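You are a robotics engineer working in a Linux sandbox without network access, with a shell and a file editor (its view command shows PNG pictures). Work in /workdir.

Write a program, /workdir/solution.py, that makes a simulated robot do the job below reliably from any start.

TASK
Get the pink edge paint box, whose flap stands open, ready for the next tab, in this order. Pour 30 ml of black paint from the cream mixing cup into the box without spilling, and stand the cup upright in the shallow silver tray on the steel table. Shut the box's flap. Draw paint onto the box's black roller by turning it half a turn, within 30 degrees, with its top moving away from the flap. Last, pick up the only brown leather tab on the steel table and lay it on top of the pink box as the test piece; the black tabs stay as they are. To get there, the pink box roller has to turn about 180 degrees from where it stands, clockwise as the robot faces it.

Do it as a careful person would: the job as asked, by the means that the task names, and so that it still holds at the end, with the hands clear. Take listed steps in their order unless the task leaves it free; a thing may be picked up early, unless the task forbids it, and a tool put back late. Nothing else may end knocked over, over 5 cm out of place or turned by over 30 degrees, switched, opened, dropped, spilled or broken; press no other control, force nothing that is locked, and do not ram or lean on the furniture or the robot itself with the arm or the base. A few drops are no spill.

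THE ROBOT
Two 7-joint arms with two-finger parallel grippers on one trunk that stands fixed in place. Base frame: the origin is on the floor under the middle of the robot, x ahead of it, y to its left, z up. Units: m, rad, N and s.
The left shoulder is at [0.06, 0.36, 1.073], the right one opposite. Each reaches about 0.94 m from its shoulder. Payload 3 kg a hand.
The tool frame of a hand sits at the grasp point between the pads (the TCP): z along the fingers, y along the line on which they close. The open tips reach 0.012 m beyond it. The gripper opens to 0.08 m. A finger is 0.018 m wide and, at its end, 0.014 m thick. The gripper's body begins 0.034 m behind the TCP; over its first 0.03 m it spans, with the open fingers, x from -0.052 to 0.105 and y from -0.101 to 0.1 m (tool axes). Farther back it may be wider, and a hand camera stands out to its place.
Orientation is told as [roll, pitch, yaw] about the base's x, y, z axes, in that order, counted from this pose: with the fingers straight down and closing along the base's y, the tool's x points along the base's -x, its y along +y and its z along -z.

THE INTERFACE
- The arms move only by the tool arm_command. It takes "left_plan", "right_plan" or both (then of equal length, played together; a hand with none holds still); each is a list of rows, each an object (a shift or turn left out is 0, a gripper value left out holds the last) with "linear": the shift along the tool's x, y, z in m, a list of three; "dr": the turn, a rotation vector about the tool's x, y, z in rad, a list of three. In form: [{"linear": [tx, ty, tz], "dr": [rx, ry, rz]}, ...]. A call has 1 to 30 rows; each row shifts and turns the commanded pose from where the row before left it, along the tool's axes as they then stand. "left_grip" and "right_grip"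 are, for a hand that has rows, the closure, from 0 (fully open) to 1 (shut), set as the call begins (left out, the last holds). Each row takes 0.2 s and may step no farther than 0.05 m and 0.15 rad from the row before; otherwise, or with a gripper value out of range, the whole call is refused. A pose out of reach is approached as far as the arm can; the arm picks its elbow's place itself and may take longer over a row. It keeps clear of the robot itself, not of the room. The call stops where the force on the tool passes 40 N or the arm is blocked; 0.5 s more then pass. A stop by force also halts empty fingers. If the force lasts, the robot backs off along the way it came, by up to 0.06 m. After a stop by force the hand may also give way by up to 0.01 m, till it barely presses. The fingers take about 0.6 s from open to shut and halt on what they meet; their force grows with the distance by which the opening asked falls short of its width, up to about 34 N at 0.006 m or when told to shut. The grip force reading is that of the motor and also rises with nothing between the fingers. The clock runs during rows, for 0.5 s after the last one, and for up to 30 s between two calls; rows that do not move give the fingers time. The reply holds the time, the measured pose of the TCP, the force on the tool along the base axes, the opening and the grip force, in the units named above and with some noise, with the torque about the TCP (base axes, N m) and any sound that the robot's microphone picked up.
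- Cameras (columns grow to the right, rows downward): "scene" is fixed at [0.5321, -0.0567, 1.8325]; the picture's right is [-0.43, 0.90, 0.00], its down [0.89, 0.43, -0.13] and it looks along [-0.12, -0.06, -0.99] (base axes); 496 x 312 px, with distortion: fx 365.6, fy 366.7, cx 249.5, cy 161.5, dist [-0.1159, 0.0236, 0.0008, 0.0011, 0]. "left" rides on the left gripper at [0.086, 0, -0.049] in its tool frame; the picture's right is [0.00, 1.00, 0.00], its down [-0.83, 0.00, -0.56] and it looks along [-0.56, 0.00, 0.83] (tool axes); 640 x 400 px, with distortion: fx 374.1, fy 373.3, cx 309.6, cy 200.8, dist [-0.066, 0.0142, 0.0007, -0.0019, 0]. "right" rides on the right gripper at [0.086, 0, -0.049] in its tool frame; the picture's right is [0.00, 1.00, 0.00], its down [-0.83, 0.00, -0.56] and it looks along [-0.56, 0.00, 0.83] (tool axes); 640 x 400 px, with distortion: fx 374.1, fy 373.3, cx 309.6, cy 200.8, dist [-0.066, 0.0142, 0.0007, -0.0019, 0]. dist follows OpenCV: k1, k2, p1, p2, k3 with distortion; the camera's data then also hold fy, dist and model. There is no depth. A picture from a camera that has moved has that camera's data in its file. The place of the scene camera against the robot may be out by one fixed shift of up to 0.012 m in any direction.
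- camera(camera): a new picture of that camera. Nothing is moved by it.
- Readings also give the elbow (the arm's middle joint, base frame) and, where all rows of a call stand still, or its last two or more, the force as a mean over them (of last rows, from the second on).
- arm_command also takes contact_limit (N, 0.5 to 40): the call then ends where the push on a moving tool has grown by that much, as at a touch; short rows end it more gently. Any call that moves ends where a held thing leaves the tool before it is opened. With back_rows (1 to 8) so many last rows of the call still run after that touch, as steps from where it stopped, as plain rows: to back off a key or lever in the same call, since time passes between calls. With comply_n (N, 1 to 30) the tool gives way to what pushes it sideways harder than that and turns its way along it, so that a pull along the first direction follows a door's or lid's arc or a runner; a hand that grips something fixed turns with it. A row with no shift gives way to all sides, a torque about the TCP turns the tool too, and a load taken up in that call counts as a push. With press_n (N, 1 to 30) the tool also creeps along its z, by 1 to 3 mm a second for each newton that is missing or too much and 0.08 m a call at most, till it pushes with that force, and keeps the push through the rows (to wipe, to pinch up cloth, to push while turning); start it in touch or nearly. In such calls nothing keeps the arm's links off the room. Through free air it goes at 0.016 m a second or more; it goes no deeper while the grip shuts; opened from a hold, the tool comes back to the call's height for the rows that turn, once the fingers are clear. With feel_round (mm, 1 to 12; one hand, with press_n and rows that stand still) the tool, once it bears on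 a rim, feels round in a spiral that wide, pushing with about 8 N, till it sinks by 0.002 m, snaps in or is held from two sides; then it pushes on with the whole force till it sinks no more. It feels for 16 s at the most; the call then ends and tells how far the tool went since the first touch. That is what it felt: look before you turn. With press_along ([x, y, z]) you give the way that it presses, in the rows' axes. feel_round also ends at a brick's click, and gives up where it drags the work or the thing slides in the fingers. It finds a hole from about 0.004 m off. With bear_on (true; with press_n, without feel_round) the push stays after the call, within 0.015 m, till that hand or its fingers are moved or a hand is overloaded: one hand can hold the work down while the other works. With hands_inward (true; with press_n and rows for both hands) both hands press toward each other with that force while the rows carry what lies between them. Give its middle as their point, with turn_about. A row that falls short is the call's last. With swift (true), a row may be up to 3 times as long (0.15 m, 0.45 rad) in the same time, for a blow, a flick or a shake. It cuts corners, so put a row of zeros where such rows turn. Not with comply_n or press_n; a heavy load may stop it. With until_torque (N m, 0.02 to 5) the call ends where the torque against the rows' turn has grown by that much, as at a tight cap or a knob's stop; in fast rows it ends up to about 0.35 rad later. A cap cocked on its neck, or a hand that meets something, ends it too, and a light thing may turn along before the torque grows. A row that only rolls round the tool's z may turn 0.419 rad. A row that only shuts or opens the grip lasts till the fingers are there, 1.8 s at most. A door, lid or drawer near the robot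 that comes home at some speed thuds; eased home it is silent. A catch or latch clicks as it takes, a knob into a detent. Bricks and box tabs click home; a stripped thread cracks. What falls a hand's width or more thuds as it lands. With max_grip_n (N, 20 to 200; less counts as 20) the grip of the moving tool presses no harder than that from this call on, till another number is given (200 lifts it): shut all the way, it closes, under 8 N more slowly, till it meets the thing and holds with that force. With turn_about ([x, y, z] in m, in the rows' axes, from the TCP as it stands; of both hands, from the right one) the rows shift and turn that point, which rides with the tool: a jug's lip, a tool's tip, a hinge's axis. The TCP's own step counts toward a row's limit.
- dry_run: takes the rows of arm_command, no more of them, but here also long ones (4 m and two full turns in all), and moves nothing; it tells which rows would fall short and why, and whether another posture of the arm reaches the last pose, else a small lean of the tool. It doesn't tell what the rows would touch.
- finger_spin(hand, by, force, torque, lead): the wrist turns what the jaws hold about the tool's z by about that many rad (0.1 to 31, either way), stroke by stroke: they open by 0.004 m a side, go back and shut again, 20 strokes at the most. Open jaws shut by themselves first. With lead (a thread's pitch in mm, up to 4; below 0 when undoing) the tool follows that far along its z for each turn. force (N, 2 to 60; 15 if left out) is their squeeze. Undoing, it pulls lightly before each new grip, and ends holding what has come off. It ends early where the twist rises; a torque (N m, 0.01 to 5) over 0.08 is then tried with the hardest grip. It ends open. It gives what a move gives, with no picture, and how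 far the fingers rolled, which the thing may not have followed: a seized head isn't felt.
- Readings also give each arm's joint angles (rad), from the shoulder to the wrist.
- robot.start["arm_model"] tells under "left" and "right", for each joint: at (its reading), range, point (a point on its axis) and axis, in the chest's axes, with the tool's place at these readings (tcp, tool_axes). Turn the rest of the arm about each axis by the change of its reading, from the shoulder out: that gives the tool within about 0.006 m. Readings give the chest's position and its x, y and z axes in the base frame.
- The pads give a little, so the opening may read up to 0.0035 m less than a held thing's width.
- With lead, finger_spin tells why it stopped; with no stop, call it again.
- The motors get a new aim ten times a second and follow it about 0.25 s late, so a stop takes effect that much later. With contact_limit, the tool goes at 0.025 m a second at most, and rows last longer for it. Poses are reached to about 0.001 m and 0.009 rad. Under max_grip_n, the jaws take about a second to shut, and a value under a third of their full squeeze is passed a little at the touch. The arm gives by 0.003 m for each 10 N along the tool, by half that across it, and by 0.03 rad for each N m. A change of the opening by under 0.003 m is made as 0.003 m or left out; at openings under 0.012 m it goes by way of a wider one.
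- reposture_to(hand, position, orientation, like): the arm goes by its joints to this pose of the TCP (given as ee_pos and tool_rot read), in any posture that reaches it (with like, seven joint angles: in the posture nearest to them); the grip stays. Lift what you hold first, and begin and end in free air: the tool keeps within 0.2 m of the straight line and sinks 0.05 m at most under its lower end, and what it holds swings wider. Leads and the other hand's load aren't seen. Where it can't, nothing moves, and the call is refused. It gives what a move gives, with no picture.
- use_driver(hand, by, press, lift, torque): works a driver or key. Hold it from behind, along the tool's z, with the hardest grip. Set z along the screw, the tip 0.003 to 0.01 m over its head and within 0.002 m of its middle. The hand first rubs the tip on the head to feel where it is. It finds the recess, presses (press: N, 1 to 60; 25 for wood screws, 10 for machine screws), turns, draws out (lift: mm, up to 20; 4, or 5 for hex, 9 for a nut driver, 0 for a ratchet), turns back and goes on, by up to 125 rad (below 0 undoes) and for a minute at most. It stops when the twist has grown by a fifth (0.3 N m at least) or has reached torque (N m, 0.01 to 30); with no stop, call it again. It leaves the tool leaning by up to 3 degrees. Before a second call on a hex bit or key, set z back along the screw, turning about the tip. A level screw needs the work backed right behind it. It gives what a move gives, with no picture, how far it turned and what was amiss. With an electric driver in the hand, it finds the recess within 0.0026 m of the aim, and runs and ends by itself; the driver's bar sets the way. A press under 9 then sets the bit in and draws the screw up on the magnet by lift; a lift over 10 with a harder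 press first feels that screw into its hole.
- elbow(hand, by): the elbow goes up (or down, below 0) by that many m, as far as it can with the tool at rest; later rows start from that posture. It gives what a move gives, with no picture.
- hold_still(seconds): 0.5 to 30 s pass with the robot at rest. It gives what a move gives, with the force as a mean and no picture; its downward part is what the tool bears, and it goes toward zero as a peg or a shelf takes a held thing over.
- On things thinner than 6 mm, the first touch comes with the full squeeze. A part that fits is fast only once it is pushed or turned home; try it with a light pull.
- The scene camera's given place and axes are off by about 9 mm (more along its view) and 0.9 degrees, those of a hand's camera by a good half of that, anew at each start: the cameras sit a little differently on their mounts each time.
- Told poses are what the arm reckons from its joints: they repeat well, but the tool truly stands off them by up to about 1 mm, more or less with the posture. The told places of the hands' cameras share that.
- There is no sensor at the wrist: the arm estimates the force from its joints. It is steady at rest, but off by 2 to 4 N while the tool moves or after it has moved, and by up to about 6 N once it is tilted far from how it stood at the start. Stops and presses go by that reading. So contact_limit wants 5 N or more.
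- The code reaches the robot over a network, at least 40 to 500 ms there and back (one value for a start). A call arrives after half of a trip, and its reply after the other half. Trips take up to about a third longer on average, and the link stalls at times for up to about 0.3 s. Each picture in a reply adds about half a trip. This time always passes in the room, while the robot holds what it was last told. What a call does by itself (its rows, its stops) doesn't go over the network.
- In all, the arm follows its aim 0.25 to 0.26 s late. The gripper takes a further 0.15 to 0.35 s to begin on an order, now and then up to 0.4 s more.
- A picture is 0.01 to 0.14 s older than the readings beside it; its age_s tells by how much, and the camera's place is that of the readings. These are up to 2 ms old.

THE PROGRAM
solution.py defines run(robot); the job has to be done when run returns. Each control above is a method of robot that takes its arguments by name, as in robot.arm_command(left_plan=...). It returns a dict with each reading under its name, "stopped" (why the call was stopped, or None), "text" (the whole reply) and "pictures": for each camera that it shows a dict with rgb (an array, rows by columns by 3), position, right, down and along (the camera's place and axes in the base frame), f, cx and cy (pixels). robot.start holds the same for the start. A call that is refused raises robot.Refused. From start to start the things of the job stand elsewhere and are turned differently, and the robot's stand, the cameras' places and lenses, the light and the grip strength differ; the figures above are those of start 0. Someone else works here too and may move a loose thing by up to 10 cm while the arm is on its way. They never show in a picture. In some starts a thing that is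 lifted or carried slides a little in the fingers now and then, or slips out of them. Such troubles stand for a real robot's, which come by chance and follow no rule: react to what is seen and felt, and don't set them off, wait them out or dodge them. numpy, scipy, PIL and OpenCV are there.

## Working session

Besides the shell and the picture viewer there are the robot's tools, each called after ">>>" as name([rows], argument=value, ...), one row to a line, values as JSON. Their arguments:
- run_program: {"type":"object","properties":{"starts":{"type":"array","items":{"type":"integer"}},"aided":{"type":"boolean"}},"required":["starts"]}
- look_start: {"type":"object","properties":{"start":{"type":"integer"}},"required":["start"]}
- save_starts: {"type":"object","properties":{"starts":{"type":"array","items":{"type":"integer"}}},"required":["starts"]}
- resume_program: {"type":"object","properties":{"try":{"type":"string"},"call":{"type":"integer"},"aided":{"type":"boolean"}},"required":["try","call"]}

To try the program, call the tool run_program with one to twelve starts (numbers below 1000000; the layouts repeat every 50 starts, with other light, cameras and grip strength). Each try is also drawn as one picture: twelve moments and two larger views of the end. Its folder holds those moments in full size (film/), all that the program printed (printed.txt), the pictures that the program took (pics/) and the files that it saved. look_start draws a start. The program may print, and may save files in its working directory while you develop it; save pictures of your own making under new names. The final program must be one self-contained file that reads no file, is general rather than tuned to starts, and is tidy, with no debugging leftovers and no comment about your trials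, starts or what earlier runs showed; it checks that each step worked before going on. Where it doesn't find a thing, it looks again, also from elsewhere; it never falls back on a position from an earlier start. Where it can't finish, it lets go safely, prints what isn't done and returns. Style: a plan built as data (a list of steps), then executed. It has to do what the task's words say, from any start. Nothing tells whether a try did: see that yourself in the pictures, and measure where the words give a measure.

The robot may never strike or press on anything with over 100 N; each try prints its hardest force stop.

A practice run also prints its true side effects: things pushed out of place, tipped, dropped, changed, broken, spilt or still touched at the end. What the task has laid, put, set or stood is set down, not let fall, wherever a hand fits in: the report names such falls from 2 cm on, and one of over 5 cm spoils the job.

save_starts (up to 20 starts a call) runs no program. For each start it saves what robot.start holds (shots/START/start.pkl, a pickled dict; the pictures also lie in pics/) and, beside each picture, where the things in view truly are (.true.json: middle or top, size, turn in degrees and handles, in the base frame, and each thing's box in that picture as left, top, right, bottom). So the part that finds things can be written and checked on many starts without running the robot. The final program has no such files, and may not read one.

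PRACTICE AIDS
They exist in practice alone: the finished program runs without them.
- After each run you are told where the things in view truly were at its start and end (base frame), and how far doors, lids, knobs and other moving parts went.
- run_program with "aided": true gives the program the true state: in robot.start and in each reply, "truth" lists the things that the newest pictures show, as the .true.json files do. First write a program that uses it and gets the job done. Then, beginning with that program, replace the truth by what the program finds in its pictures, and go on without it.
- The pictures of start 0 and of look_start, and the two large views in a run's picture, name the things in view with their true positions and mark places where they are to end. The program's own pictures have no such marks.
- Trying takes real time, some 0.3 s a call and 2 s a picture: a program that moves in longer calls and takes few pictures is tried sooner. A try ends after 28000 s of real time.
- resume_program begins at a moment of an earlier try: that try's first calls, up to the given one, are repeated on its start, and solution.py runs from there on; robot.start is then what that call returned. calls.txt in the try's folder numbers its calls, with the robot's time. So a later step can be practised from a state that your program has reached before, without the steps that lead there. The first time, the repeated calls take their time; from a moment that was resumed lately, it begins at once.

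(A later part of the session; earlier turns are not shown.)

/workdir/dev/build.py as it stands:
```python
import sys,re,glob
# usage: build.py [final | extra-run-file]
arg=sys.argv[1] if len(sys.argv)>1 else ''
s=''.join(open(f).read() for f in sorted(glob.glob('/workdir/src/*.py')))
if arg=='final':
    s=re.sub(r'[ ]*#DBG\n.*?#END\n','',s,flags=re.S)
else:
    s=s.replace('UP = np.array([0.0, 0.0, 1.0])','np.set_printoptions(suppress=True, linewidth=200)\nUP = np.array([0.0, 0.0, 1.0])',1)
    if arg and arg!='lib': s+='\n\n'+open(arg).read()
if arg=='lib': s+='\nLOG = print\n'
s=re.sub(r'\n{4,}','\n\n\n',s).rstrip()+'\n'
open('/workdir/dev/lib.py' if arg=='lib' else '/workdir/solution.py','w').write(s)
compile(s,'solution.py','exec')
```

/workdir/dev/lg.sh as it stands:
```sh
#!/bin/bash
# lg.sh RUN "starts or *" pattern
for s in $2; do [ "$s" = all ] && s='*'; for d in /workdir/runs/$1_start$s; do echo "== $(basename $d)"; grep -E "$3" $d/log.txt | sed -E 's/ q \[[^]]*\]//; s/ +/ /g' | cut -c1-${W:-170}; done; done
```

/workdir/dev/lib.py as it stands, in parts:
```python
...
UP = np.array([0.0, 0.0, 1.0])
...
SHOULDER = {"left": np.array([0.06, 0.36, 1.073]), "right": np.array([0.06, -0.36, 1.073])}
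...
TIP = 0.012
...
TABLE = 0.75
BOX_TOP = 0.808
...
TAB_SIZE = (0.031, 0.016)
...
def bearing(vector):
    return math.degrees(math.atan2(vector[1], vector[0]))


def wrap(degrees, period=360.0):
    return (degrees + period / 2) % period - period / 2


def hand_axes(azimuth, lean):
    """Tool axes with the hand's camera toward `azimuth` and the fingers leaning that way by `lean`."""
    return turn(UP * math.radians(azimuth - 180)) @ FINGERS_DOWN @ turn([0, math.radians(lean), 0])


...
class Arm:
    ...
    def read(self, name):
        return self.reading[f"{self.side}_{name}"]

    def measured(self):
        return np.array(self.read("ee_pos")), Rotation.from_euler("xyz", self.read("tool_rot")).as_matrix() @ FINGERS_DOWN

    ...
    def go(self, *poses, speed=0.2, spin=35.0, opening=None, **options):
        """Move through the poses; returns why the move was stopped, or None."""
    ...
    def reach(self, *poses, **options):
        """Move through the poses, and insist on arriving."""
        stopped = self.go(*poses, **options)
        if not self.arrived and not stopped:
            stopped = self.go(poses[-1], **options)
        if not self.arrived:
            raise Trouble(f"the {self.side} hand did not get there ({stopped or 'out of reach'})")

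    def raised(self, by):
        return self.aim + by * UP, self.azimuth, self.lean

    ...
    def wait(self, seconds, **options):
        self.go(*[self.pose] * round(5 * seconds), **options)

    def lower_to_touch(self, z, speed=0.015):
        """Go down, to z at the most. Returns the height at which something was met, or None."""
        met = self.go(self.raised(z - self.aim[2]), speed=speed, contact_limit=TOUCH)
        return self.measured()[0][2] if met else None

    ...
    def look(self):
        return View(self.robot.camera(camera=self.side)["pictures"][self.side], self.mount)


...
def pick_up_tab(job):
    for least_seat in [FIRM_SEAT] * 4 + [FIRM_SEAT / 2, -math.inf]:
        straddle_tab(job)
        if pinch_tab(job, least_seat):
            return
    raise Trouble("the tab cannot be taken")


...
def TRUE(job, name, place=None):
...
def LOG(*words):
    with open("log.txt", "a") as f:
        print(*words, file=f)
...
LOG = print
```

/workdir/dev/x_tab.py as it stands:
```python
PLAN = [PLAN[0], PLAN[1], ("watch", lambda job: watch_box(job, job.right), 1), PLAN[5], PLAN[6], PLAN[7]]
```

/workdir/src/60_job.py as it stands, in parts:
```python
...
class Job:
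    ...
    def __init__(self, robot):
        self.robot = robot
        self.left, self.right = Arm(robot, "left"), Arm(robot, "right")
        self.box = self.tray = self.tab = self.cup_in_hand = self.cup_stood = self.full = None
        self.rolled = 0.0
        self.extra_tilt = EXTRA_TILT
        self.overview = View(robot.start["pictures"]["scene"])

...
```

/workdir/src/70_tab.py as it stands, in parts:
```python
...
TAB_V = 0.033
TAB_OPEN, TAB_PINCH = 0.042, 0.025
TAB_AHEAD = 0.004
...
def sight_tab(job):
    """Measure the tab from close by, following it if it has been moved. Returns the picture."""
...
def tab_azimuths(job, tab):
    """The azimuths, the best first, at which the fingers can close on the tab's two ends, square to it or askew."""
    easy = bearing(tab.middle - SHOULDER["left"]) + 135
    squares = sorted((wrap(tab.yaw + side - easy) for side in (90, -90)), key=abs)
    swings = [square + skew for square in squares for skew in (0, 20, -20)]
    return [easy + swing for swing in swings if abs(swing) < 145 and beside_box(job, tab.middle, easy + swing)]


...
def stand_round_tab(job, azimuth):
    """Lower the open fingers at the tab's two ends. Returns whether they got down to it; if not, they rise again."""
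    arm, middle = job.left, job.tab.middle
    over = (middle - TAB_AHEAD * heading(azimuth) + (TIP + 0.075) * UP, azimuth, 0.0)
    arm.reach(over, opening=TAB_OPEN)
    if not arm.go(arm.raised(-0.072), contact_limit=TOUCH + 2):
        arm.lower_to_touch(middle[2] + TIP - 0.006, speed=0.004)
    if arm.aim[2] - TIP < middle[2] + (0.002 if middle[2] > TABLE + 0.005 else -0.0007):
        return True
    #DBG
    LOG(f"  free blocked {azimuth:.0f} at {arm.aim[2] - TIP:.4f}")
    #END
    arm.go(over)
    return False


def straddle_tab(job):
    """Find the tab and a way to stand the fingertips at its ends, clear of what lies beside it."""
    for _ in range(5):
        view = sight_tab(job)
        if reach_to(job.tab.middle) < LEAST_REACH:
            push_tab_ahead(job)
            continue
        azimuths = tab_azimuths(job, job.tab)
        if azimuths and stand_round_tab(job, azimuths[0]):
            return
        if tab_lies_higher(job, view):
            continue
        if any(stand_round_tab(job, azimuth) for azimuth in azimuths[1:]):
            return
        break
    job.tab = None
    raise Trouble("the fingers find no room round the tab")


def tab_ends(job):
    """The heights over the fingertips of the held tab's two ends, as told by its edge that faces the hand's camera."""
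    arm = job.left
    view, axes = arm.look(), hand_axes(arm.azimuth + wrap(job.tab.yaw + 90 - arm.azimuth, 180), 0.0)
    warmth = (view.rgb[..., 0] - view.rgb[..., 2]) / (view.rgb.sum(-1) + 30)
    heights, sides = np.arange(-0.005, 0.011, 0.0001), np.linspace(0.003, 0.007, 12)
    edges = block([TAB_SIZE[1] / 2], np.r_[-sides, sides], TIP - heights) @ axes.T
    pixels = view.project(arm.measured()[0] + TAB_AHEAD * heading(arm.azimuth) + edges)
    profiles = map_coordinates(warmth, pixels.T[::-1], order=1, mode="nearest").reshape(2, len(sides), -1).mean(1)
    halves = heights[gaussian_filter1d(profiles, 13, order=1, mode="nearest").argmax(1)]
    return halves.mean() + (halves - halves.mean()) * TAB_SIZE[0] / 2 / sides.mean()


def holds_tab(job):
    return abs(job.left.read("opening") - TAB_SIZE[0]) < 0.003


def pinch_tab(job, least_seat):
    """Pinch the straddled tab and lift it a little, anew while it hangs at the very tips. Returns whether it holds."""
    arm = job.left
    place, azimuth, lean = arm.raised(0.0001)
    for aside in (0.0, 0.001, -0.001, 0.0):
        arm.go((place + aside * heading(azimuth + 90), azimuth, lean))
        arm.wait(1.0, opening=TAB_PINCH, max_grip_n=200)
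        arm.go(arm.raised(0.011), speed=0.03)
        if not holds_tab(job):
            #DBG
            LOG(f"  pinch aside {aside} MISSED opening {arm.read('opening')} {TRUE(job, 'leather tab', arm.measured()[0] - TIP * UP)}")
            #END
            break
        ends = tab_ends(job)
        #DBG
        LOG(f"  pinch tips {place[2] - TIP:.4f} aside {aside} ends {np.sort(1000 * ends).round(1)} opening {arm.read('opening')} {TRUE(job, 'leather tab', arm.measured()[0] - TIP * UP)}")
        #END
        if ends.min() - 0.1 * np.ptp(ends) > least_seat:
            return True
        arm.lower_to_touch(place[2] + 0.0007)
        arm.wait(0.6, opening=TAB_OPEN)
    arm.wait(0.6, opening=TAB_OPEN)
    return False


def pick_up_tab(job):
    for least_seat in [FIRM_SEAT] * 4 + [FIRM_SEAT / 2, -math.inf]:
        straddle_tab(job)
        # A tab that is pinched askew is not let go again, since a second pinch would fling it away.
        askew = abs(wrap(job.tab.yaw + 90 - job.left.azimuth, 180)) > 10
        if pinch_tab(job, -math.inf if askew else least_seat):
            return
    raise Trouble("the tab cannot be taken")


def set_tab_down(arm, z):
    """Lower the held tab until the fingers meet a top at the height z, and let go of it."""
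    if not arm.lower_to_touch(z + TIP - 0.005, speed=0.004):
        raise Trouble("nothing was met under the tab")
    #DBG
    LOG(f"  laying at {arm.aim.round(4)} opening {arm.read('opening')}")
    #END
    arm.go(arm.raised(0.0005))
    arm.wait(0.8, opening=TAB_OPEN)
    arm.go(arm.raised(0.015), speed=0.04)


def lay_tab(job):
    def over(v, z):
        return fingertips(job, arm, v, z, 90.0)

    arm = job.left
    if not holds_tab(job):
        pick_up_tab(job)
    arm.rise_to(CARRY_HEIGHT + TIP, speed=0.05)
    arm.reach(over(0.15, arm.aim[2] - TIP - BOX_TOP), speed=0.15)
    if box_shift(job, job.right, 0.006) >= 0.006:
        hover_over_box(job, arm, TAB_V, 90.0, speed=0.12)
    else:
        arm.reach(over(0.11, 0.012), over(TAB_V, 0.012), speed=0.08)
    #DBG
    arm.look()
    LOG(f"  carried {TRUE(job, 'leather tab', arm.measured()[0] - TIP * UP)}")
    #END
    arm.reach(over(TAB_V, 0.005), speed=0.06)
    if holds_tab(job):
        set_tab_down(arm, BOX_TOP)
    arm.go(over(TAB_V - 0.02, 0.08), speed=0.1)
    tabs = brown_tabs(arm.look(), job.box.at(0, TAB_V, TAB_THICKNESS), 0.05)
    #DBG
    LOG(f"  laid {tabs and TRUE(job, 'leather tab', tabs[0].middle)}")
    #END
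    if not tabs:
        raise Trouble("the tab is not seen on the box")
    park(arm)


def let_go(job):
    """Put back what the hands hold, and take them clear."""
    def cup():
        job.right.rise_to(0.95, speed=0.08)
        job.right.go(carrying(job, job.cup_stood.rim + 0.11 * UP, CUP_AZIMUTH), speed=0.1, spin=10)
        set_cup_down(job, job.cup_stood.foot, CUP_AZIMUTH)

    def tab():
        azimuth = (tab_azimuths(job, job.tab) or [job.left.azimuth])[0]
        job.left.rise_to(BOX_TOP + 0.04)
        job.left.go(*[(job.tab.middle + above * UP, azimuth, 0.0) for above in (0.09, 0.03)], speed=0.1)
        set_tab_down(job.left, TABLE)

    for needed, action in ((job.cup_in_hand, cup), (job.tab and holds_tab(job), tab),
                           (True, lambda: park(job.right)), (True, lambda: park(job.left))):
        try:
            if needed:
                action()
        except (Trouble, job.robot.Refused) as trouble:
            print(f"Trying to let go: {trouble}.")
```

>>> run_program(starts=[24,3], aided=true)

```text
start 24: the program ran to its end; ended at 329 s after 222 calls; force stops 1, the hardest at 40 N; side effects: none; picture: runs/034_start24/film.png
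truly, at the start (base frame, m): mixing cup middle [0.783, -0.19, 0.795], turned -60.0 degrees; edge paint box middle [0.46, -0.144, 0.788], turned -95.0 degrees; drying tray middle [0.932, -0.143, 0.758], turned -89.0 degrees; pink paint box flap middle [0.46, -0.145, 0.838], turned to 115.0 degrees (shut 0.0, open 115.0); pink box roller middle [0.458, -0.174, 0.794], turned to 0.0 degrees (shut 0.0, open 360.0); leather tab middle [0.619, 0.092, 0.758], turned 1.0 degrees; leather tab middle [0.645, 0.08, 0.758], turned -39.0 degrees; leather tab middle [0.672, 0.09, 0.758], turned -68.0 degrees; leather tab middle [0.616, 0.082, 0.756], turned -33.0 degrees; leather tab middle [0.661, 0.09, 0.756], turned 33.0 degrees; leather tab middle [0.599, 0.126, 0.751], turned -45.0 degrees; leather tab middle [0.626, 0.097, 0.753], turned 3.0 degrees; leather tab middle [0.609, 0.073, 0.757], turned 5.0 degrees; leather tab middle [0.662, 0.094, 0.752], turned 7.0 degrees; leather tab middle [0.616, 0.076, 0.754], turned 3.0 degrees; leather tab middle [0.694, 0.098, 0.754], turned 14.0 degrees
truly, at the end (base frame, m): mixing cup middle [0.783, -0.19, 0.795], turned -60.0 degrees; edge paint box middle [0.46, -0.144, 0.788], turned -95.0 degrees; drying tray middle [0.932, -0.143, 0.758], turned -89.0 degrees; pink paint box flap middle [0.46, -0.145, 0.838], turned to 115.0 degrees (shut 0.0, open 115.0); pink box roller middle [0.458, -0.174, 0.794], turned to 0.0 degrees (shut 0.0, open 360.0); leather tab middle [0.407, 0.139, 0.751], turned 38.0 degrees; leather tab middle [0.424, 0.057, 0.751], turned -88.0 degrees; leather tab middle [0.446, 0.064, 0.751], turned -66.0 degrees; leather tab middle [0.47, 0.053, 0.751], turned -68.0 degrees; wiping rag middle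 [0.536, 0.193, 0.76], its own corners [[0.457, 0.237, 0.759], [0.462, 0.141, 0.762], [0.61, 0.12, 0.757], [0.602, 0.213, 0.76]], 39% lying open; leather tab middle [0.578, 0.033, 0.761], turned 74.0 degrees; leather tab middle [0.547, -0.025, 0.751], turned -46.0 degrees; leather tab middle [0.585, 0.01, 0.763], turned 6.0 degrees; leather tab middle [0.541, -0.045, 0.756], turned 31.0 degrees; leather tab middle [0.543, -0.049, 0.759], turned -43.0 degrees; leather tab middle [0.59, -0.016, 0.755], turned 32.0 degrees
truly, parts that move: pink paint box flap turns from 0 (shut) to 115 (open) degrees: 115 at the start, 115 to 115 on the way, 115 at the end; pink box roller turns from 0 (shut) to 360 (open) degrees: 0 at the start, 0 to 0 on the way, 0 at the end
Done.

start 3: the program ran to its end; ended at 331 s after 222 calls; force stops 0; side effects: none; picture: runs/034_start3/film.png
truly, at the start (base frame, m): mixing cup middle [0.719, -0.224, 0.795], turned -3.0 degrees; edge paint box middle [0.36, -0.194, 0.788], turned -95.0 degrees; drying tray middle [0.892, -0.215, 0.758], turned 80.0 degrees; pink paint box flap middle [0.36, -0.195, 0.838], turned to 115.0 degrees (shut 0.0, open 115.0); pink box roller middle [0.358, -0.224, 0.794], turned to 0.0 degrees (shut 0.0, open 360.0); leather tab middle [0.627, -0.015, 0.762], turned 18.0 degrees; leather tab middle [0.639, -0.011, 0.761], turned 20.0 degrees; leather tab middle [0.639, 0.019, 0.759], turned -7.0 degrees; leather tab middle [0.611, 0.001, 0.757], turned -78.0 degrees; leather tab middle [0.598, 0.026, 0.756], turned 18.0 degrees; leather tab middle [0.652, -0.004, 0.76], turned -21.0 degrees; leather tab middle [0.641, -0.027, 0.759], turned -39.0 degrees; leather tab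 middle [0.572, 0.04, 0.758], turned -68.0 degrees; leather tab middle [0.584, 0.014, 0.755], turned -13.0 degrees; leather tab middle [0.661, -0.031, 0.762], turned -12.0 degrees; leather tab middle [0.561, 0.01, 0.757], turned 51.0 degrees
truly, at the end (base frame, m): mixing cup middle [0.719, -0.224, 0.795], turned -3.0 degrees; edge paint box middle [0.36, -0.194, 0.788], turned -95.0 degrees; drying tray middle [0.892, -0.215, 0.758], turned 80.0 degrees; pink paint box flap middle [0.36, -0.195, 0.838], turned to 115.0 degrees (shut 0.0, open 115.0); pink box roller middle [0.358, -0.224, 0.794], turned to 0.0 degrees (shut 0.0, open 360.0); leather tab middle [0.377, 0.263, 0.751], turned 178.0 degrees; wiping rag middle [0.436, 0.143, 0.76], its own corners [[0.357, 0.187, 0.759], [0.362, 0.091, 0.762], [0.51, 0.07, 0.757], [0.502, 0.163, 0.76]], 39% lying open; leather tab middle [0.572, 0.04, 0.758], turned -68.0 degrees; leather tab middle [0.594, 0.048, 0.754], turned 14.0 degrees; leather tab middle [0.639, 0.077, 0.758], turned -51.0 degrees; leather tab middle [0.489, -0.048, 0.756], turned -6.0 degrees; leather tab middle [0.552, -0.022, 0.754], turned -45.0 degrees; leather tab middle [0.598, 0.008, 0.753], turned -38.0 degrees; leather tab middle [0.642, 0.051, 0.759], turned 30.0 degrees; leather tab middle [0.518, -0.043, 0.754], turned -43.0 degrees; leather tab middle [0.62, 0.023, 0.753], turned -81.0 degrees
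truly, parts that move: pink paint box flap turns from 0 (shut) to 115 (open) degrees: 115 at the start, 115 to 115 on the way, 115 at the end; pink box roller turns from 0 (shut) to 360 (open) degrees: 0 at the start, 0 to 0 on the way, 0 at the end
Done.
```

```bash
cd /workdir && W=200 dev/lg.sh 034 all "^V|^  tab "
```

```text
== 034_start24
 tab [0.4149 0.1301 0.752 ] -143 TRUE err [-0.1 1.1 1. ] yaw 36.0 tilt 0
 tab [0.4149 0.1298 0.752 ] -143 TRUE err [-0.1 0.8 1. ] yaw 36.0 tilt 0
 tab [0.4142 0.1299 0.752 ] -142 TRUE err [0.2 0.9 1. ] yaw 37.0 tilt 0
 tab [0.4132 0.1307 0.752 ] -142 TRUE err [0.2 0.7 1. ] yaw 38.0 tilt 0
 tab [0.4126 0.1312 0.752 ] -141 TRUE err [-0.4 0.2 1. ] yaw 38.0 tilt 0
 tab [0.4121 0.1318 0.752 ] -141 TRUE err [0.1 0.8 1. ] yaw 39.0 tilt 0
 tab [0.4111 0.1323 0.752 ] -142 TRUE err [-0.9 0.3 1. ] yaw 38.0 tilt 0
 tab [0.4111 0.1331 0.752 ] -142 TRUE err [0.1 1.1 1. ] yaw 38.0 tilt 0
 tab [0.4105 0.134 0.752 ] -142 TRUE err [-0.5 1. 1. ] yaw 37.0 tilt 0
 tab [0.4098 0.1354 0.752 ] -144 TRUE err [-0.2 0.4 1. ] yaw 36.0 tilt 0
 tab [0.4096 0.1356 0.752 ] -144 TRUE err [-0.4 0.6 1. ] yaw 36.0 tilt 0
 tab [0.41 0.1363 0.752 ] -144 TRUE err [0. 0.3 1. ] yaw 36.0 tilt 0
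 tab [0.4087 0.1369 0.752 ] -142 TRUE err [-0.3 0.9 1. ] yaw 37.0 tilt 0
 tab [0.4082 0.1373 0.752 ] -141 TRUE err [0.2 0.3 1. ] yaw 39.0 tilt 0
 tab [0.4072 0.1382 0.752 ] -142 TRUE err [-0.8 0.2 1. ] yaw 38.0 tilt 0
 tab [0.4081 0.1387 0.752 ] -141 TRUE err [0.1 0.7 1. ] yaw 38.0 tilt 0
 tab [0.4075 0.1392 0.752 ] -141 TRUE err [-0.5 0.2 1. ] yaw 38.0 tilt 0
V (0.026, 0.0125, 200, 0.0) op14.9:h1.7/3 op14.9:h2.9/3 op14.9:h2.1/14 op14.9:h2.9/3
V (0.026, 0.0125, 20, 0.0) op14.9:h0.1/1 op14.9:h0.3/0 op14.9:h3.3/6 op14.9:h0.5/0
V (0.026, 0.0, 200, 0.004) op14.5:h3.3/4 op14.5:h2.0/2 op14.2:h2.0/5 op14.5:h2.6/3
V (0.022, 0.0125, 200, 0.004) op14.9:h2.2/4 op15.2:h5.0/4 op14.9:h1.6/3 op14.9:h2.9/2
== 034_start3
 tab [0.3788 0.2565 0.752 ] -174 TRUE err [0.8 0.5 1. ] yaw -174.0 tilt 0
 tab [0.3789 0.2564 0.752 ] -174 TRUE err [0.9 0.4 1. ] yaw -174.0 tilt 0
 tab [0.3793 0.2567 0.752 ] -175 TRUE err [1.3 0.7 1. ] yaw -173.0 tilt 0
 tab [0.3788 0.257 0.752 ] -175 TRUE err [ 0.8 -0. 1. ] yaw -175.0 tilt 0
 tab [0.3784 0.2572 0.752 ] -176 TRUE err [0.4 0.2 1. ] yaw -175.0 tilt 0
 tab [0.379 0.2572 0.752 ] -176 TRUE err [1. 0.2 1. ] yaw -175.0 tilt 0
 tab [0.3792 0.2582 0.752 ] -177 TRUE err [0.2 1.2 1. ] yaw -176.0 tilt 0
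 tab [0.3801 0.2586 0.752 ] -177 TRUE err [1.1 0.6 1. ] yaw -177.0 tilt 0
 tab [0.3803 0.2593 0.752 ] -179 TRUE err [1.3 0.3 1. ] yaw -177.0 tilt 0
 tab [0.3803 0.259 0.752 ] -177 TRUE err [ 1.3 -0. 1. ] yaw -176.0 tilt 0
 tab [0.3798 0.2597 0.752 ] -179 TRUE err [0.8 0.7 1. ] yaw -178.0 tilt 0
 tab [0.3798 0.2609 0.752 ] -179 TRUE err [0.8 0.9 1. ] yaw -179.0 tilt 0
 tab [0.3802 0.2609 0.752 ] -179 TRUE err [1.2 0.9 1. ] yaw -178.0 tilt 0
 tab [0.3804 0.2606 0.752 ] -179 TRUE err [1.4 0.6 1. ] yaw -178.0 tilt 0
 tab [0.3798 0.2605 0.752 ] -180 TRUE err [0.8 0.5 1. ] yaw -179.0 tilt 0
 tab [0.3792 0.2613 0.752 ] 179 TRUE err [1.2 0.3 1. ] yaw 180.0 tilt 0
 tab [0.3793 0.2624 0.752 ] 178 TRUE err [1.3 0.4 1. ] yaw 179.0 tilt 0
V (0.026, 0.0125, 200, 0.0) op14.8:h2.7/9 op14.8:h2.7/9 op14.8:h2.8/9 op14.8:h3.6/11
V (0.026, 0.0125, 20, 0.0) op14.8:h2.8/5 op15.2:h2.0/5 op15.2:h0.8/1 op14.8:h2.0/7
V (0.026, 0.0, 200, 0.004) op14.4:h2.7/8 op14.4:h2.8/7 op14.0:h5.0/18 op14.4:h3.7/9
V (0.022, 0.0125, 200, 0.004) op14.8:h2.9/10 op14.4:h5.3/19 op14.4:h5.2/20 op12.4:h-4.4/59
```

```bash
cd /workdir && python - <<'E'
p='src/70_tab.py'; s=open(p).read()
def rep(a,b,n=1):
    global s
    assert s.count(a)>=1,a
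    s=s.replace(a,b)
rep("TAB_OPEN, TAB_PINCH = 0.042, 0.025","TAB_ROOM, TAB_SQUEEZE = 0.011, 0.006")
rep('''    """The azimuths, the best first, at which the fingers can close on the tab's two ends, square to it or askew."""
    easy = bearing(tab.middle - SHOULDER["left"]) + 135
    squares = sorted((wrap(tab.yaw + side - easy) for side in (90, -90)), key=abs)
    swings = [square + skew for square in squares for skew in (0, 20, -20)]
''','''    """The azimuths, the best first, at which the fingers can close on the tab's two ends or on its long sides."""
    easy = bearing(tab.middle - SHOULDER["left"]) + 135
    ends, sides = (sorted((wrap(tab.yaw + way - easy) for way in ways), key=abs) for ways in ((90, -90), (0, 180)))
    swings = [ends[0], sides[0], ends[1], sides[1]]
''')
rep('''    """Lower the open fingers at the tab's two ends. Returns whether they got down to it; if not, they rise again."""
    arm, middle = job.left, job.tab.middle
''','''    """Lower the open fingers on both sides of the tab. Returns whether they got down to it; if not, they rise again."""
    arm, middle = job.left, job.tab.middle
    job.span = TAB_SIZE[0] if abs(wrap(job.tab.yaw - azimuth, 180)) > 45 else TAB_SIZE[1]
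''')
rep("arm.reach(over, opening=TAB_OPEN)","arm.reach(over, opening=job.span + TAB_ROOM)")
rep('''"""Find the tab and a way to stand the fingertips at its ends, clear of what lies beside it."""''','''"""Find the tab and a way to stand the fingertips round it, clear of what lies beside it."""''')
rep('''    view, axes = arm.look(), hand_axes(arm.azimuth + wrap(job.tab.yaw + 90 - arm.azimuth, 180), 0.0)
''','''    view, axes = arm.look(), hand_axes(arm.azimuth, 0.0)
''')
rep('''return abs(job.left.read("opening") - TAB_SIZE[0]) < 0.003''','''return abs(job.left.read("opening") - job.span) < 0.003''')
rep("arm.wait(1.0, opening=TAB_PINCH, max_grip_n=200)","arm.wait(1.0, opening=job.span - TAB_SQUEEZE, max_grip_n=200)")
rep('''            break
        ends = tab_ends(job)
''','''            break
        if job.span == TAB_SIZE[1]:
            #DBG
            LOG(f"  pinch sides opening {arm.read('opening')} {TRUE(job, 'leather tab', arm.measured()[0] - TIP * UP)}")
            #END
            return True
        ends = tab_ends(job)
''')
rep("arm.wait(0.6, opening=TAB_OPEN)","arm.wait(0.6, opening=job.span + TAB_ROOM)")
rep('''        # A tab that is pinched askew is not let go again, since a second pinch would fling it away.
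        askew = abs(wrap(job.tab.yaw + 90 - job.left.azimuth, 180)) > 10
        if pinch_tab(job, -math.inf if askew else least_seat):
''','''        if pinch_tab(job, least_seat):
''')
rep('''def set_tab_down(arm, z):
    """Lower the held tab until the fingers meet a top at the height z, and let go of it."""
''','''def set_tab_down(job, z):
    """Lower the held tab until the fingers meet a top at the height z, and let go of it."""
    arm = job.left
''')
rep("arm.wait(0.8, opening=TAB_OPEN)","arm.wait(0.8, opening=job.span + TAB_ROOM)")
rep("set_tab_down(arm, BOX_TOP)","set_tab_down(job, BOX_TOP)")
rep("set_tab_down(job.left, TABLE)","set_tab_down(job, TABLE)")
rep("""    if not holds_tab(job):
        pick_up_tab(job)""","""    if not holds_tab(job):
        pick_up_tab(job)""")
rep("(job.tab and holds_tab(job), tab)","(holds_tab(job), tab)")
rep('''return abs(job.left.read("opening") - job.span) < 0.003''','''return job.span is not None and abs(job.left.read("opening") - job.span) < 0.003''')
open(p,'w').write(s)
p='src/60_job.py'; s=open(p).read()
rep("self.box = self.tray = self.tab = self.cup_in_hand = self.cup_stood = self.full = None","self.box = self.tray = self.tab = self.span = self.cup_in_hand = self.cup_stood = self.full = None")
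open(p,'w').write(s)
E
grep -n "TAB_OPEN\|TAB_PINCH" src/*; python dev/build.py dev/x_tab.py
```

```text
(no output)
```

>>> run_program(starts=[14,6,16], aided=true)

```text
start 14: the program ran to its end; ended at 149 s after 80 calls; force stops 0; side effects: none; picture: runs/035_start14/film.png
truly, at the start (base frame, m): mixing cup middle [0.59, -0.18, 0.795], turned -90.0 degrees; edge paint box middle [0.41, -0.144, 0.788], turned -95.0 degrees; drying tray middle [0.75, -0.195, 0.758], turned 0.0 degrees; pink paint box flap middle [0.41, -0.145, 0.838], turned to 115.0 degrees (shut 0.0, open 115.0); pink box roller middle [0.408, -0.174, 0.794], turned to 0.0 degrees (shut 0.0, open 360.0); leather tab middle [0.375, 0.105, 0.751], turned 131.0 degrees; leather tab middle [0.569, 0.092, 0.758], turned 1.0 degrees; leather tab middle [0.566, 0.082, 0.756], turned -33.0 degrees; leather tab middle [0.559, 0.073, 0.757], turned 5.0 degrees; leather tab middle [0.595, 0.08, 0.758], turned -39.0 degrees; leather tab middle [0.549, 0.126, 0.751], turned -45.0 degrees; leather tab middle [0.532, 0.08, 0.754], turned 33.0 degrees; leather tab middle [0.558, 0.051, 0.758], turned -36.0 degrees; leather tab middle [0.576, 0.096, 0.753], turned 3.0 degrees; leather tab middle [0.564, 0.055, 0.757], turned 11.0 degrees; wiping rag middle [0.486, 0.193, 0.76], its own corners [[0.407, 0.237, 0.759], [0.412, 0.141, 0.762], [0.56, 0.12, 0.757], [0.552, 0.213, 0.76]], 39% lying open
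truly, at the end (base frame, m): mixing cup middle [0.59, -0.18, 0.795], turned -90.0 degrees; edge paint box middle [0.411, -0.144, 0.788], turned -95.0 degrees; drying tray middle [0.75, -0.195, 0.758], turned 0.0 degrees; pink paint box flap middle [0.415, -0.103, 0.807], turned to -0.0 degrees (shut 0.0, open 115.0); pink box roller middle [0.409, -0.174, 0.794], turned to 179.7 degrees (shut 0.0, open 360.0); leather tab middle [0.414, -0.108, 0.809], turned 85.0 degrees; wiping rag middle [0.486, 0.193, 0.76], its own corners [[0.407, 0.237, 0.759], [0.412, 0.141, 0.762], [0.56, 0.12, 0.757], [0.552, 0.213, 0.76]], 39% lying open; leather tab middle [0.549, 0.126, 0.751], turned -45.0 degrees; leather tab middle [0.489, 0.077, 0.751], turned -40.0 degrees; leather tab middle [0.569, 0.092, 0.758], turned 1.0 degrees
truly, parts that move: pink paint box flap turns from 0 (shut) to 115 (open) degrees: 115 at the start, -0 to 115 on the way, -0 at the end; pink box roller turns from 0 (shut) to 360 (open) degrees: 0 at the start, 0 to 180.9 on the way, 179.7 at the end
Turned the roller by 172 degrees.
Done.

start 6: the program ran to its end; ended at 165 s after 101 calls; force stops 1, the hardest at 40 N; side effects: leather tab was let fall 5 cm into its place; picture: runs/035_start6/film.png
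truly, at the start (base frame, m): mixing cup middle [0.44, -0.13, 0.795], turned -90.0 degrees; edge paint box middle [0.26, -0.094, 0.788], turned -95.0 degrees; drying tray middle [0.81, -0.133, 0.758], turned 2.0 degrees; pink paint box flap middle [0.26, -0.095, 0.838], turned to 115.0 degrees (shut 0.0, open 115.0); pink box roller middle [0.258, -0.124, 0.794], turned to 0.0 degrees (shut 0.0, open 360.0); leather tab middle [0.278, 0.14, 0.751], turned 106.0 degrees; leather tab middle [0.501, 0.022, 0.759], turned -5.0 degrees; leather tab middle [0.449, 0.031, 0.76], turned 13.0 degrees; leather tab middle [0.527, 0.085, 0.762], turned 18.0 degrees; leather tab middle [0.471, 0.044, 0.757], turned 57.0 degrees; leather tab middle [0.515, 0.023, 0.759], turned -22.0 degrees; leather tab middle [0.518, 0.061, 0.757], turned 41.0 degrees; leather tab middle [0.447, 0.059, 0.757], turned -40.0 degrees; leather tab middle [0.528, 0.039, 0.758], turned -19.0 degrees; leather tab middle [0.459, 0.051, 0.755], turned -27.0 degrees; leather tab middle [0.479, 0.082, 0.755], turned 1.0 degrees
truly, at the end (base frame, m): mixing cup middle [0.44, -0.13, 0.795], turned -90.0 degrees; edge paint box middle [0.261, -0.094, 0.788], turned -95.0 degrees; drying tray middle [0.81, -0.133, 0.758], turned 2.0 degrees; pink paint box flap middle [0.264, -0.053, 0.807], turned to -0.0 degrees (shut 0.0, open 115.0); pink box roller middle [0.258, -0.124, 0.794], turned to 179.3 degrees (shut 0.0, open 360.0); leather tab middle [0.235, 0.07, 0.751], turned -48.0 degrees; wiping rag middle [0.336, 0.243, 0.76], its own corners [[0.257, 0.287, 0.759], [0.262, 0.191, 0.762], [0.41, 0.17, 0.757], [0.402, 0.263, 0.76]], 39% lying open; leather tab middle [0.539, 0.177, 0.758],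 turned -51.0 degrees; leather tab middle [0.399, 0.176, 0.751], turned -45.0 degrees; leather tab middle [0.527, 0.171, 0.755], turned 25.0 degrees; leather tab middle [0.538, 0.175, 0.754], turned -52.0 degrees; leather tab middle [0.522, 0.163, 0.756], turned -4.0 degrees; leather tab middle [0.554, 0.187, 0.752], turned -19.0 degrees; leather tab middle [0.419, 0.142, 0.758], turned 1.0 degrees; leather tab middle [0.472, 0.14, 0.758], turned -68.0 degrees; leather tab middle [0.494, 0.148, 0.754], turned 14.0 degrees
truly, parts that move: pink paint box flap turns from 0 (shut) to 115 (open) degrees: 115 at the start, -0 to 115 on the way, -0 at the end; pink box roller turns from 0 (shut) to 360 (open) degrees: 0 at the start, 0 to 179.7 on the way, 179.3 at the end
Turned the roller by 173 degrees.
Trying to lay the brown tab on the box: the left hand did not get there (stopped in row 3 (left hand): the held thing left the tool; the commanded pose is now the measured one).
Trying to lay the brown tab on the box: the fingers find no room round the tab.
Trying to lay the brown tab on the box: the fingers find no room round the tab.
Trying to lay the brown tab on the box: the fingers find no room round the tab.
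Trying to lay the brown tab on the box: the fingers find no room round the tab.
Not done: lay the brown tab on the box.

start 16: the program ran to its end; ended at 164 s after 107 calls; force stops 0; side effects: none; picture: runs/035_start16/film.png
truly, at the start (base frame, m): mixing cup middle [0.606, -0.215, 0.795], turned 45.0 degrees; edge paint box middle [0.41, -0.144, 0.788], turned -95.0 degrees; drying tray middle [0.92, -0.16, 0.758], turned 123.0 degrees; pink paint box flap middle [0.41, -0.145, 0.838], turned to 115.0 degrees (shut 0.0, open 115.0); pink box roller middle [0.408, -0.174, 0.794], turned to 0.0 degrees (shut 0.0, open 360.0); leather tab middle [0.596, 0.24, 0.751], turned 160.0 degrees; leather tab middle [0.396, 0.064, 0.751], turned -66.0 degrees; leather tab middle [0.42, 0.053, 0.751], turned -68.0 degrees; leather tab middle [0.374, 0.057, 0.751], turned -88.0 degrees; leather tab middle [0.471, -0.025, 0.76], turned -30.0 degrees; leather tab middle [0.491, 0.006, 0.758], turned 54.0 degrees; leather tab middle [0.39, -0.018, 0.751], turned -58.0 degrees; leather tab middle [0.512, 0.008, 0.761], turned -64.0 degrees; leather tab middle [0.476, -0.002, 0.754], turned 37.0 degrees; leather tab middle [0.497, 0.064, 0.753], turned -79.0 degrees; leather tab middle [0.489, 0.078, 0.751], turned -40.0 degrees
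truly, at the end (base frame, m): mixing cup middle [0.606, -0.215, 0.795], turned 45.0 degrees; edge paint box middle [0.41, -0.144, 0.788], turned -95.0 degrees; drying tray middle [0.92, -0.16, 0.758], turned 123.0 degrees; pink paint box flap middle [0.414, -0.102, 0.807], turned to -0.0 degrees (shut 0.0, open 115.0); pink box roller middle [0.408, -0.174, 0.794], turned to 188.7 degrees (shut 0.0, open 360.0); leather tab middle [0.413, -0.107, 0.809], turned 176.0 degrees; wiping rag middle [0.486, 0.193, 0.76], its own corners [[0.407, 0.237, 0.759], [0.412, 0.141, 0.762], [0.56, 0.12, 0.757], [0.552, 0.213, 0.76]], 40% lying open; leather tab middle [0.549, 0.125, 0.751], turned -45.0 degrees; leather tab middle [0.489, 0.078, 0.751], turned -40.0 degrees; leather tab middle [0.569, 0.092, 0.758], turned 1.0 degrees
truly, parts that move: pink paint box flap turns from 0 (shut) to 115 (open) degrees: 115 at the start, -0 to 115 on the way, -0 at the end; pink box roller turns from 0 (shut) to 360 (open) degrees: 0 at the start, 0 to 189.2 on the way, 188.7 at the end
Turned the roller by 178 degrees.
Done.
```

```bash
cd /workdir && W=135 dev/lg.sh 035 all "STEP lay|^  tab |^  pinch|^  free|^  laid|^  carried|UNW|MISS None|40 N"
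```

```text
== 035_start14
STEP lay the brown tab on the box
 tab [0.375 0.1053 0.752 ] 131 TRUE err [0. 0.3 1. ] yaw 131.0 tilt 0
 free blocked 41 at 0.7522
 free? [0.3746 0.105 0.7501] TRUE err [-0.4 0. -0.9] yaw 131.0 tilt 0
 pinch sides opening 0.014 TRUE err [ 2.6 -2.1 -3.9] yaw 131.0 tilt 16
 carried TRUE err [-0.6 -3.9 -4.1] yaw 86.0 tilt 16
 laid TRUE err [-0.4 0. 1. ] yaw 85.0 tilt 0
== 035_start16
STEP lay the brown tab on the box
 tab [0.5957 0.241 0.752 ] 160 TRUE err [-0.3 1. 1. ] yaw 160.0 tilt 0
 free blocked 70 at 0.7555
 free? [0.5957 0.2409 0.7514] TRUE err [-0.3 0.9 0.4] yaw 160.0 tilt 0
 pinch aside 0.0 MISSED opening 0.0103 TRUE err [ 2. -2.5 3.8] yaw 161.0 tilt 109
 tab [0.5986 0.2493 0.752 ] 161 TRUE err [-0.4 1.3 1. ] yaw 161.0 tilt 180
 free blocked 71 at 0.7540
 free? [0.5985 0.2492 0.7513] TRUE err [-0.5 1.2 0.3] yaw 161.0 tilt 180
 pinch aside 0.0 MISSED opening 0.0103 TRUE err [ 2.1 -2.7 2.9] yaw 163.0 tilt 74
 tab [0.6015 0.258 0.752 ] 162 TRUE err [-0.5 1. 1. ] yaw 163.0 tilt 0
 pinch tips 0.7503 aside 0.0 ends [2.6 2.6] opening 0.0304 TRUE err [-1.1 -3.9 -3.6] yaw 163.0 tilt 1
 carried TRUE err [-0.2 -4. -3.2] yaw 176.0 tilt 1
 laid TRUE err [-0.4 1.4 1. ] yaw 176.0 tilt 0
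== 035_start6
STEP lay the brown tab on the box
 tab [0.2795 0.1401 0.752 ] 107 TRUE err [1.5 0.1 1. ] yaw 106.0 tilt 0
 free blocked 17 at 0.7522
 free? [0.2792 0.1403 0.7512] TRUE err [1.2 0.3 0.2] yaw 106.0 tilt 0
l t=110.3 [0.2807 0.1361 0.758 ] az 107 ln 0.0 err [0.2 0. 4.2] 0.2 F [-1.0, 0.6, -0.7] op 0.027 MISS stopped in row 9 (left hand): the
 pinch sides opening 0.0143 TRUE err [ 0.7 -4.5 -4.5] yaw 107.0 tilt 15
STEP lay the brown tab on the box
 tab [0.2353 0.0707 0.752 ] 133 TRUE err [0.3 0.7 1. ] yaw -48.0 tilt 0
 free? [0.2354 0.0707 0.7516] TRUE err [0.4 0.7 0.6] yaw -48.0 tilt 0
STEP lay the brown tab on the box
 tab [0.2354 0.0711 0.752 ] 133 TRUE err [0.4 1.1 1. ] yaw -48.0 tilt 0
 free? [0.2357 0.0711 0.7512] TRUE err [0.7 1.1 0.2] yaw -48.0 tilt 0
STEP lay the brown tab on the box
 tab [0.2355 0.0709 0.752 ] 133 TRUE err [0.5 0.9 1. ] yaw -48.0 tilt 0
 free? [0.2356 0.0709 0.7515] TRUE err [0.6 0.9 0.5] yaw -48.0 tilt 0
STEP lay the brown tab on the box
 tab [0.2354 0.0708 0.752 ] 133 TRUE err [0.4 0.8 1. ] yaw -48.0 tilt 0
 free? [0.2355 0.0708 0.7517] TRUE err [0.5 0.8 0.7] yaw -48.0 tilt 0
```

```bash
cd /workdir && grep -A22 "STEP lay" runs/035_start6/log.txt | head -40 | cut -c1-260 | grep -v "^  tabs"; grep -n -i "40\|force" runs/035_start6/calls.txt | head -5 | cut -c1-300;  grep -A16 "STEP lay" runs/035_start16/log.txt | head -22 | cut -c1-200 | grep -v "^  tabs"
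```

```text
STEP lay the brown tab on the box
l t=84.0 [0.3803 0.2625 1.0655] az 170 ln 30.0 err [-0.8 -1.6  2.1] 0.3 F [-0.1, -1.2, -1.8] op 0.0 q [ 0.24 -0.3   0.03  2.37  0.05  1.6   0.08] 
l t=90.0 [0.2891 0.0938 0.8704] az 16 ln 20.0 err [0.  0.7 0.1] 0.6 F [-0.6, -0.8, -0.6] op 0.0 q [ 0.61 -0.16  0.27  2.89 -0.84  0.38 -1.21] 
  tab [0.2795 0.1401 0.752 ] 107 TRUE err [1.5 0.1 1. ] yaw 106.0 tilt 0
l t=92.2 [0.2756 0.139  0.839 ] az 17 ln 0.0 err [-0.2  0.6  0.1] 0.1 F [2.3, 0.2, -1.1] op 0.042 q [ 0.87 -0.12 -0.08  3.01 -0.04  0.26 -2.02] 
l t=95.8 [0.2755 0.1392 0.767 ] az 17 ln 0.0 err [-0.  -0.   0.5] 0.1 F [3.2, -2.0, -0.8] op 0.042 q [ 0.81  0.23  0.    2.95  0.06 -0.04 -2.1 ] 
l t=98.0 [0.2755 0.1392 0.758 ] az 17 ln 0.0 err [ 0.3 -0.   6.2] 0.1 F [1.5, -0.3, -0.3] op 0.042 q [ 0.8   0.25  0.01  2.94  0.06 -0.05 -2.1 ] MISS stopped in row 7 (left hand): the force on the tool changed by as much as was asked; the c
  free blocked 17 at 0.7522
l t=99.2 [0.2756 0.139  0.839 ] az 17 ln 0.0 err [ 0.2  1.1 -0.3] 0.1 F [0.5, 0.8, -2.2] op 0.042 q [ 0.87 -0.12 -0.08  3.01 -0.04  0.26 -2.03] 
l t=100.6 [0.3571 0.1637 0.8979] az 17 ln -10.0 err [ 0.1  0.5 -0.2] 0.4 F [-0.2, 0.1, 0.2] op 0.042 q [ 0.83 -0.19 -0.3   2.78  0.12  0.67 -2.41] 
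  free? [0.2792 0.1403 0.7512] TRUE err [1.2 0.3 0.2] yaw 106.0 tilt 0
l t=104.3 [0.2806 0.1363 0.839 ] az 107 ln 0.0 err [-0.  -0.2 -0.5] 0.2 F [0.3, -0.5, -2.0] op 0.027 q [ 0.63 -0.11  0.19  2.99  0.06  0.26 -0.52] 
l t=107.9 [0.2806 0.1362 0.7668] az 107 ln 0.0 err [ 0.2 -0.4  0.1] 0.2 F [0.7, 0.0, -0.5] op 0.027 q [ 0.76  0.24 -0.03  2.92 -0.25 -0.03 -0.3 ] 
l t=110.3 [0.2807 0.1361 0.758 ] az 107 ln 0.0 err [0.2 0.  4.2] 0.2 F [-1.0, 0.6, -0.7] op 0.027 q [ 0.77  0.26 -0.04  2.92 -0.25 -0.04 -0.3 ] MISS stopped in row 9 (left hand): the force on the tool passed its limit at 40 N (the readings
l t=111.2 [0.2809 0.1361 0.7623] az 107 ln 0.1 err [ 0.1  0.  -0.1] 0.1 F [-1.1, 0.8, -0.8] op 0.027 q [ 0.77  0.26 -0.05  2.92 -0.25 -0.04 -0.3 ] 
l t=113.6 [0.2809 0.1361 0.7623] az 107 ln 0.1 err [ 0.1  0.  -0.1] 0.1 F [-1.1, 0.7, -0.8] op 0.0143 q [ 0.77  0.26 -0.05  2.92 -0.25 -0.04 -0.3 ] 
l t=114.8 [0.281  0.1361 0.7732] az 107 ln 0.1 err [-0.3 -0.6  0.3] 0.2 F [-0.8, 1.0, -1.8] op 0.0143 q [ 0.74  0.21 -0.01  2.93 -0.25 -0.   -0.3 ] 
  pinch sides opening 0.0143 TRUE err [ 0.7 -4.5 -4.5] yaw 107.0 tilt 15
l t=116.1 [0.2809 0.1359 0.802 ] az 107 ln 0.1 err [-0.1  0.3  0.2] 0.2 F [2.3, -0.9, -1.3] op 0.0143 q [ 0.58  0.07  0.17  2.96 -0.13  0.11 -0.39] 
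l t=117.7 [0.2737 0.0556 0.8021] az 85 ln 0.0 err [-0.1  0.2 -0.1] 0.2 F [1.5, 0.5, -0.5] op 0.0143 q [ 0.64  0.17  0.26  2.79 -0.22  0.19 -0.54] 
--
STEP lay the brown tab on the box
l t=120.4 [0.2718 0.0333 0.832 ] az 85 ln 0.1 err [-0.1  0.2  0.3] 0.2 F [2.3, -0.2, -0.5] op 0.0089 q [ 0.63  0.09  0.35  2.76 -0.09  0.3  -0.59] 
l t=123.4 [0.2886 0.095  0.8704] az 17 ln 20.0 err [-0.2 -0.1  0.3] 0.4 F [1.7, -1.3, 0.1] op 0.0089 q [ 0.55 -0.16  0.33  2.9  -0.84  0.37 -1.19] 
l t=129.3 [0.252  0.0707 0.8704] az 180 ln 20.0 err [ 0.7 -0.1  0.5] 0.1 F [-0.6, 2.2, -0.9] op 0.0089 q [ 0.54 -0.07  0.36  2.73  0.44  0.76  0.53] 
  tab [0.2353 0.0707 0.752 ] 133 TRUE err [0.3 0.7 1. ] yaw -48.0 tilt 0
l t=131.5 [0.1601 0.04   0.8979] az 180 ln -10.0 err [ 0.2  1.  -0.6] 0.2 F [0.9, 1.1, -3.4] op 0.0089 q [ 0.65 -0.4   0.8   2.95  0.25  0.47  1.19] 
  free? [0.2354 0.0707 0.7516] TRUE err [0.4 0.7 0.6] yaw -48.0 tilt 0
STEP lay the brown tab on the box
l t=132.8 [0.1602 0.0404 0.9   ] az 180 ln -10.0 err [-0.4 -0.1 -0.1] 0.2 F [0.7, 0.9, -1.9] op 0.0089 q [ 0.65 -0.41  0.8   2.95  0.26  0.48  1.18] 
l t=135.3 [0.3803 0.2625 1.0655] az 170 ln 30.0 err [-1.   0.4  0.3] 0.5 F [-0.5, -0.5, -0.5] op 0.0089 q [ 0.39 -0.31 -0.11  2.38  0.03  1.59  0.1 ] 
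l t=138.2 [0.2515 0.0708 0.8704] az 180 ln 20.0 err [-0.4  0.6 -0.8] 0.4 F [1.6, -0.4, -1.8] op 0.0089 q [ 0.66 -0.07  0.25  2.73  0.42  0.75  0.55] 
40:40 67.7 s arm_command
83:83 140.3 s arm_command
84:84 140.6 s camera
STEP lay the brown tab on the box
l t=74.6 [0.5108 0.2126 1.0655] az 170 ln 30.0 err [-1.1  1.  -0.8] 0.5 F [-1.5, -1.5, 1.6] op 0.0 q [0.06 0.11 0.23 1.91 0.04 1.64 0.12] 
l t=78.5 [0.5893 0.2271 0.8704] az 71 ln 20.0 err [-0.5  0.4 -0.5] 0.3 F [-0.3, 0.0, 0.0] op 0.0 q [ 0.03  0.34  0.28  2.2  -0.7   0.73 -1.06] 
  tab [0.5957 0.241  0.752 ] 160 TRUE err [-0.3  1.   1. ] yaw 160.0 tilt 0
l t=79.8 [0.5943 0.2373 0.839 ] az 70 ln 0.0 err [-0.5  0.2 -0.2] 0.2 F [-0.6, 0.2, 1.0] op 0.0414 q [-0.22  0.42  0.42  2.22 -0.32  0.56 -1.47] 
l t=83.2 [0.5941 0.2374 0.7669] az 70 ln 0.0 err [-0.   0.3  0.9] 0.1 F [0.2, -0.3, 3.5] op 0.0414 q [-0.14  0.59  0.32  2.18 -0.44  0.44 -1.39] 
l t=85.0 [0.5941 0.2375 0.758 ] az 70 ln 0.0 err [0.3 0.1 9.5] 0.2 F [0.4, 0.4, 2.9] op 0.0414 q [-0.14  0.59  0.32  2.17 -0.44  0.44 -1.39] MISS stopped in row 6 (left hand): the force on the tool ch
  free blocked 70 at 0.7555
l t=86.0 [0.5943 0.2373 0.839 ] az 70 ln 0.0 err [-0.8  1.  -1.7] 0.4 F [2.8, -2.4, -0.9] op 0.0414 q [-0.23  0.43  0.43  2.22 -0.32  0.55 -1.48] 
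l t=87.1 [0.6237 0.3172 0.8979] az 70 ln -10.0 err [-0.5  0.2 -0.2] 0.4 F [0.3, -1.3, -0.3] op 0.0414 q [-0.51  0.37  0.56  2.13 -0.04  0.75 -1.88] 
  free? [0.5957 0.2409 0.7514] TRUE err [-0.3  0.9  0.4] yaw 160.0 tilt 0
l t=90.4 [0.5995 0.2397 0.839 ] az 160 ln 0.0 err [ 0.1  0.3 -0.2] 0.1 F [0.4, -2.2, -0.8] op 0.0274 q [ 0.04  0.4   0.17  2.21 -0.12  0.55 -0.04] 
l t=93.9 [0.5995 0.2398 0.7669] az 160 ln 0.0 err [ 0.1 -0.3 -1. ] 0.3 F [0.1, -1.4, -0.9] op 0.0274 q [ 0.08  0.57  0.13  2.17 -0.17  0.41 -0.02] 
l t=96.2 [0.5996 0.2397 0.758 ] az 160 ln 0.0 err [-0.4 -0.1  4.2] 0.2 F [0.7, -1.9, 0.5] op 0.0274 q [ 0.08  0.58  0.12  2.17 -0.17  0.4  -0.01] MISS stopped in row 9 (left hand): the force on the to
```

```bash
cd /workdir && cat > dev/x_wide.py <<'E'
def tt(arm):
    t = [t for t in arm.reading['truth'] if t['name'] == 'leather tab']
    p, ax = arm.measured()
    return min(t, key=lambda t: np.linalg.norm(np.array(t['centre']) - p + TIP * UP))

VARIANTS = [0, 25, -45, 60]
def pinches(job):
    arm = job.left
    res = {v: [] for v in VARIANTS}
    for k in range(3):
        for v in VARIANTS:
            sight_tab(job)
            tab = job.tab
            easy = bearing(tab.middle - SHOULDER["left"]) + 135
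            az = easy + wrap(tab.yaw + v - easy, 180)
            wide = .016 + .016 * abs(math.sin(math.radians(v))) + .011
            arm.reach((tab.middle + (TIP + 0.05) * UP, az, 0.0), opening=wide)
            arm.go((np.r_[arm.aim[:2], TABLE + TIP + .005], az, 0.0), speed=.06)
            arm.lower_to_touch(TABLE + TIP - 0.004, speed=0.004)
            z = arm.aim[2]
            arm.go(arm.raised(.0001))
            arm.wait(1.6, opening=0.0, max_grip_n=20)
            arm.go(arm.raised(0.011), speed=0.03)
            p = arm.pose
            arm.go((p[0] + [0, .03, .01], az + 60, 0), p, speed=.08)
            arm.look()
            t = tt(arm); tilt = min(t['tilt'], 180 - t['tilt'])
            h = 1000 * (t['centre'][2] - arm.measured()[0][2] + TIP)
            res[v].append(f"op{1000 * arm.read('opening'):.1f}:h{h:.1f}/{tilt}/{wrap(t['yaw'] - az, 180):.0f}")
            arm.lower_to_touch(z + 0.0007)
            arm.wait(0.6, opening=wide)
            arm.go(arm.raised(0.011), speed=0.03)
    for v in VARIANTS: LOG('V', v, ' '.join(res[v]))

PLAN = [PLAN[0], ("pinches", pinches, 1)]
E
python dev/build.py dev/x_wide.py
```

```text
(no output)
```

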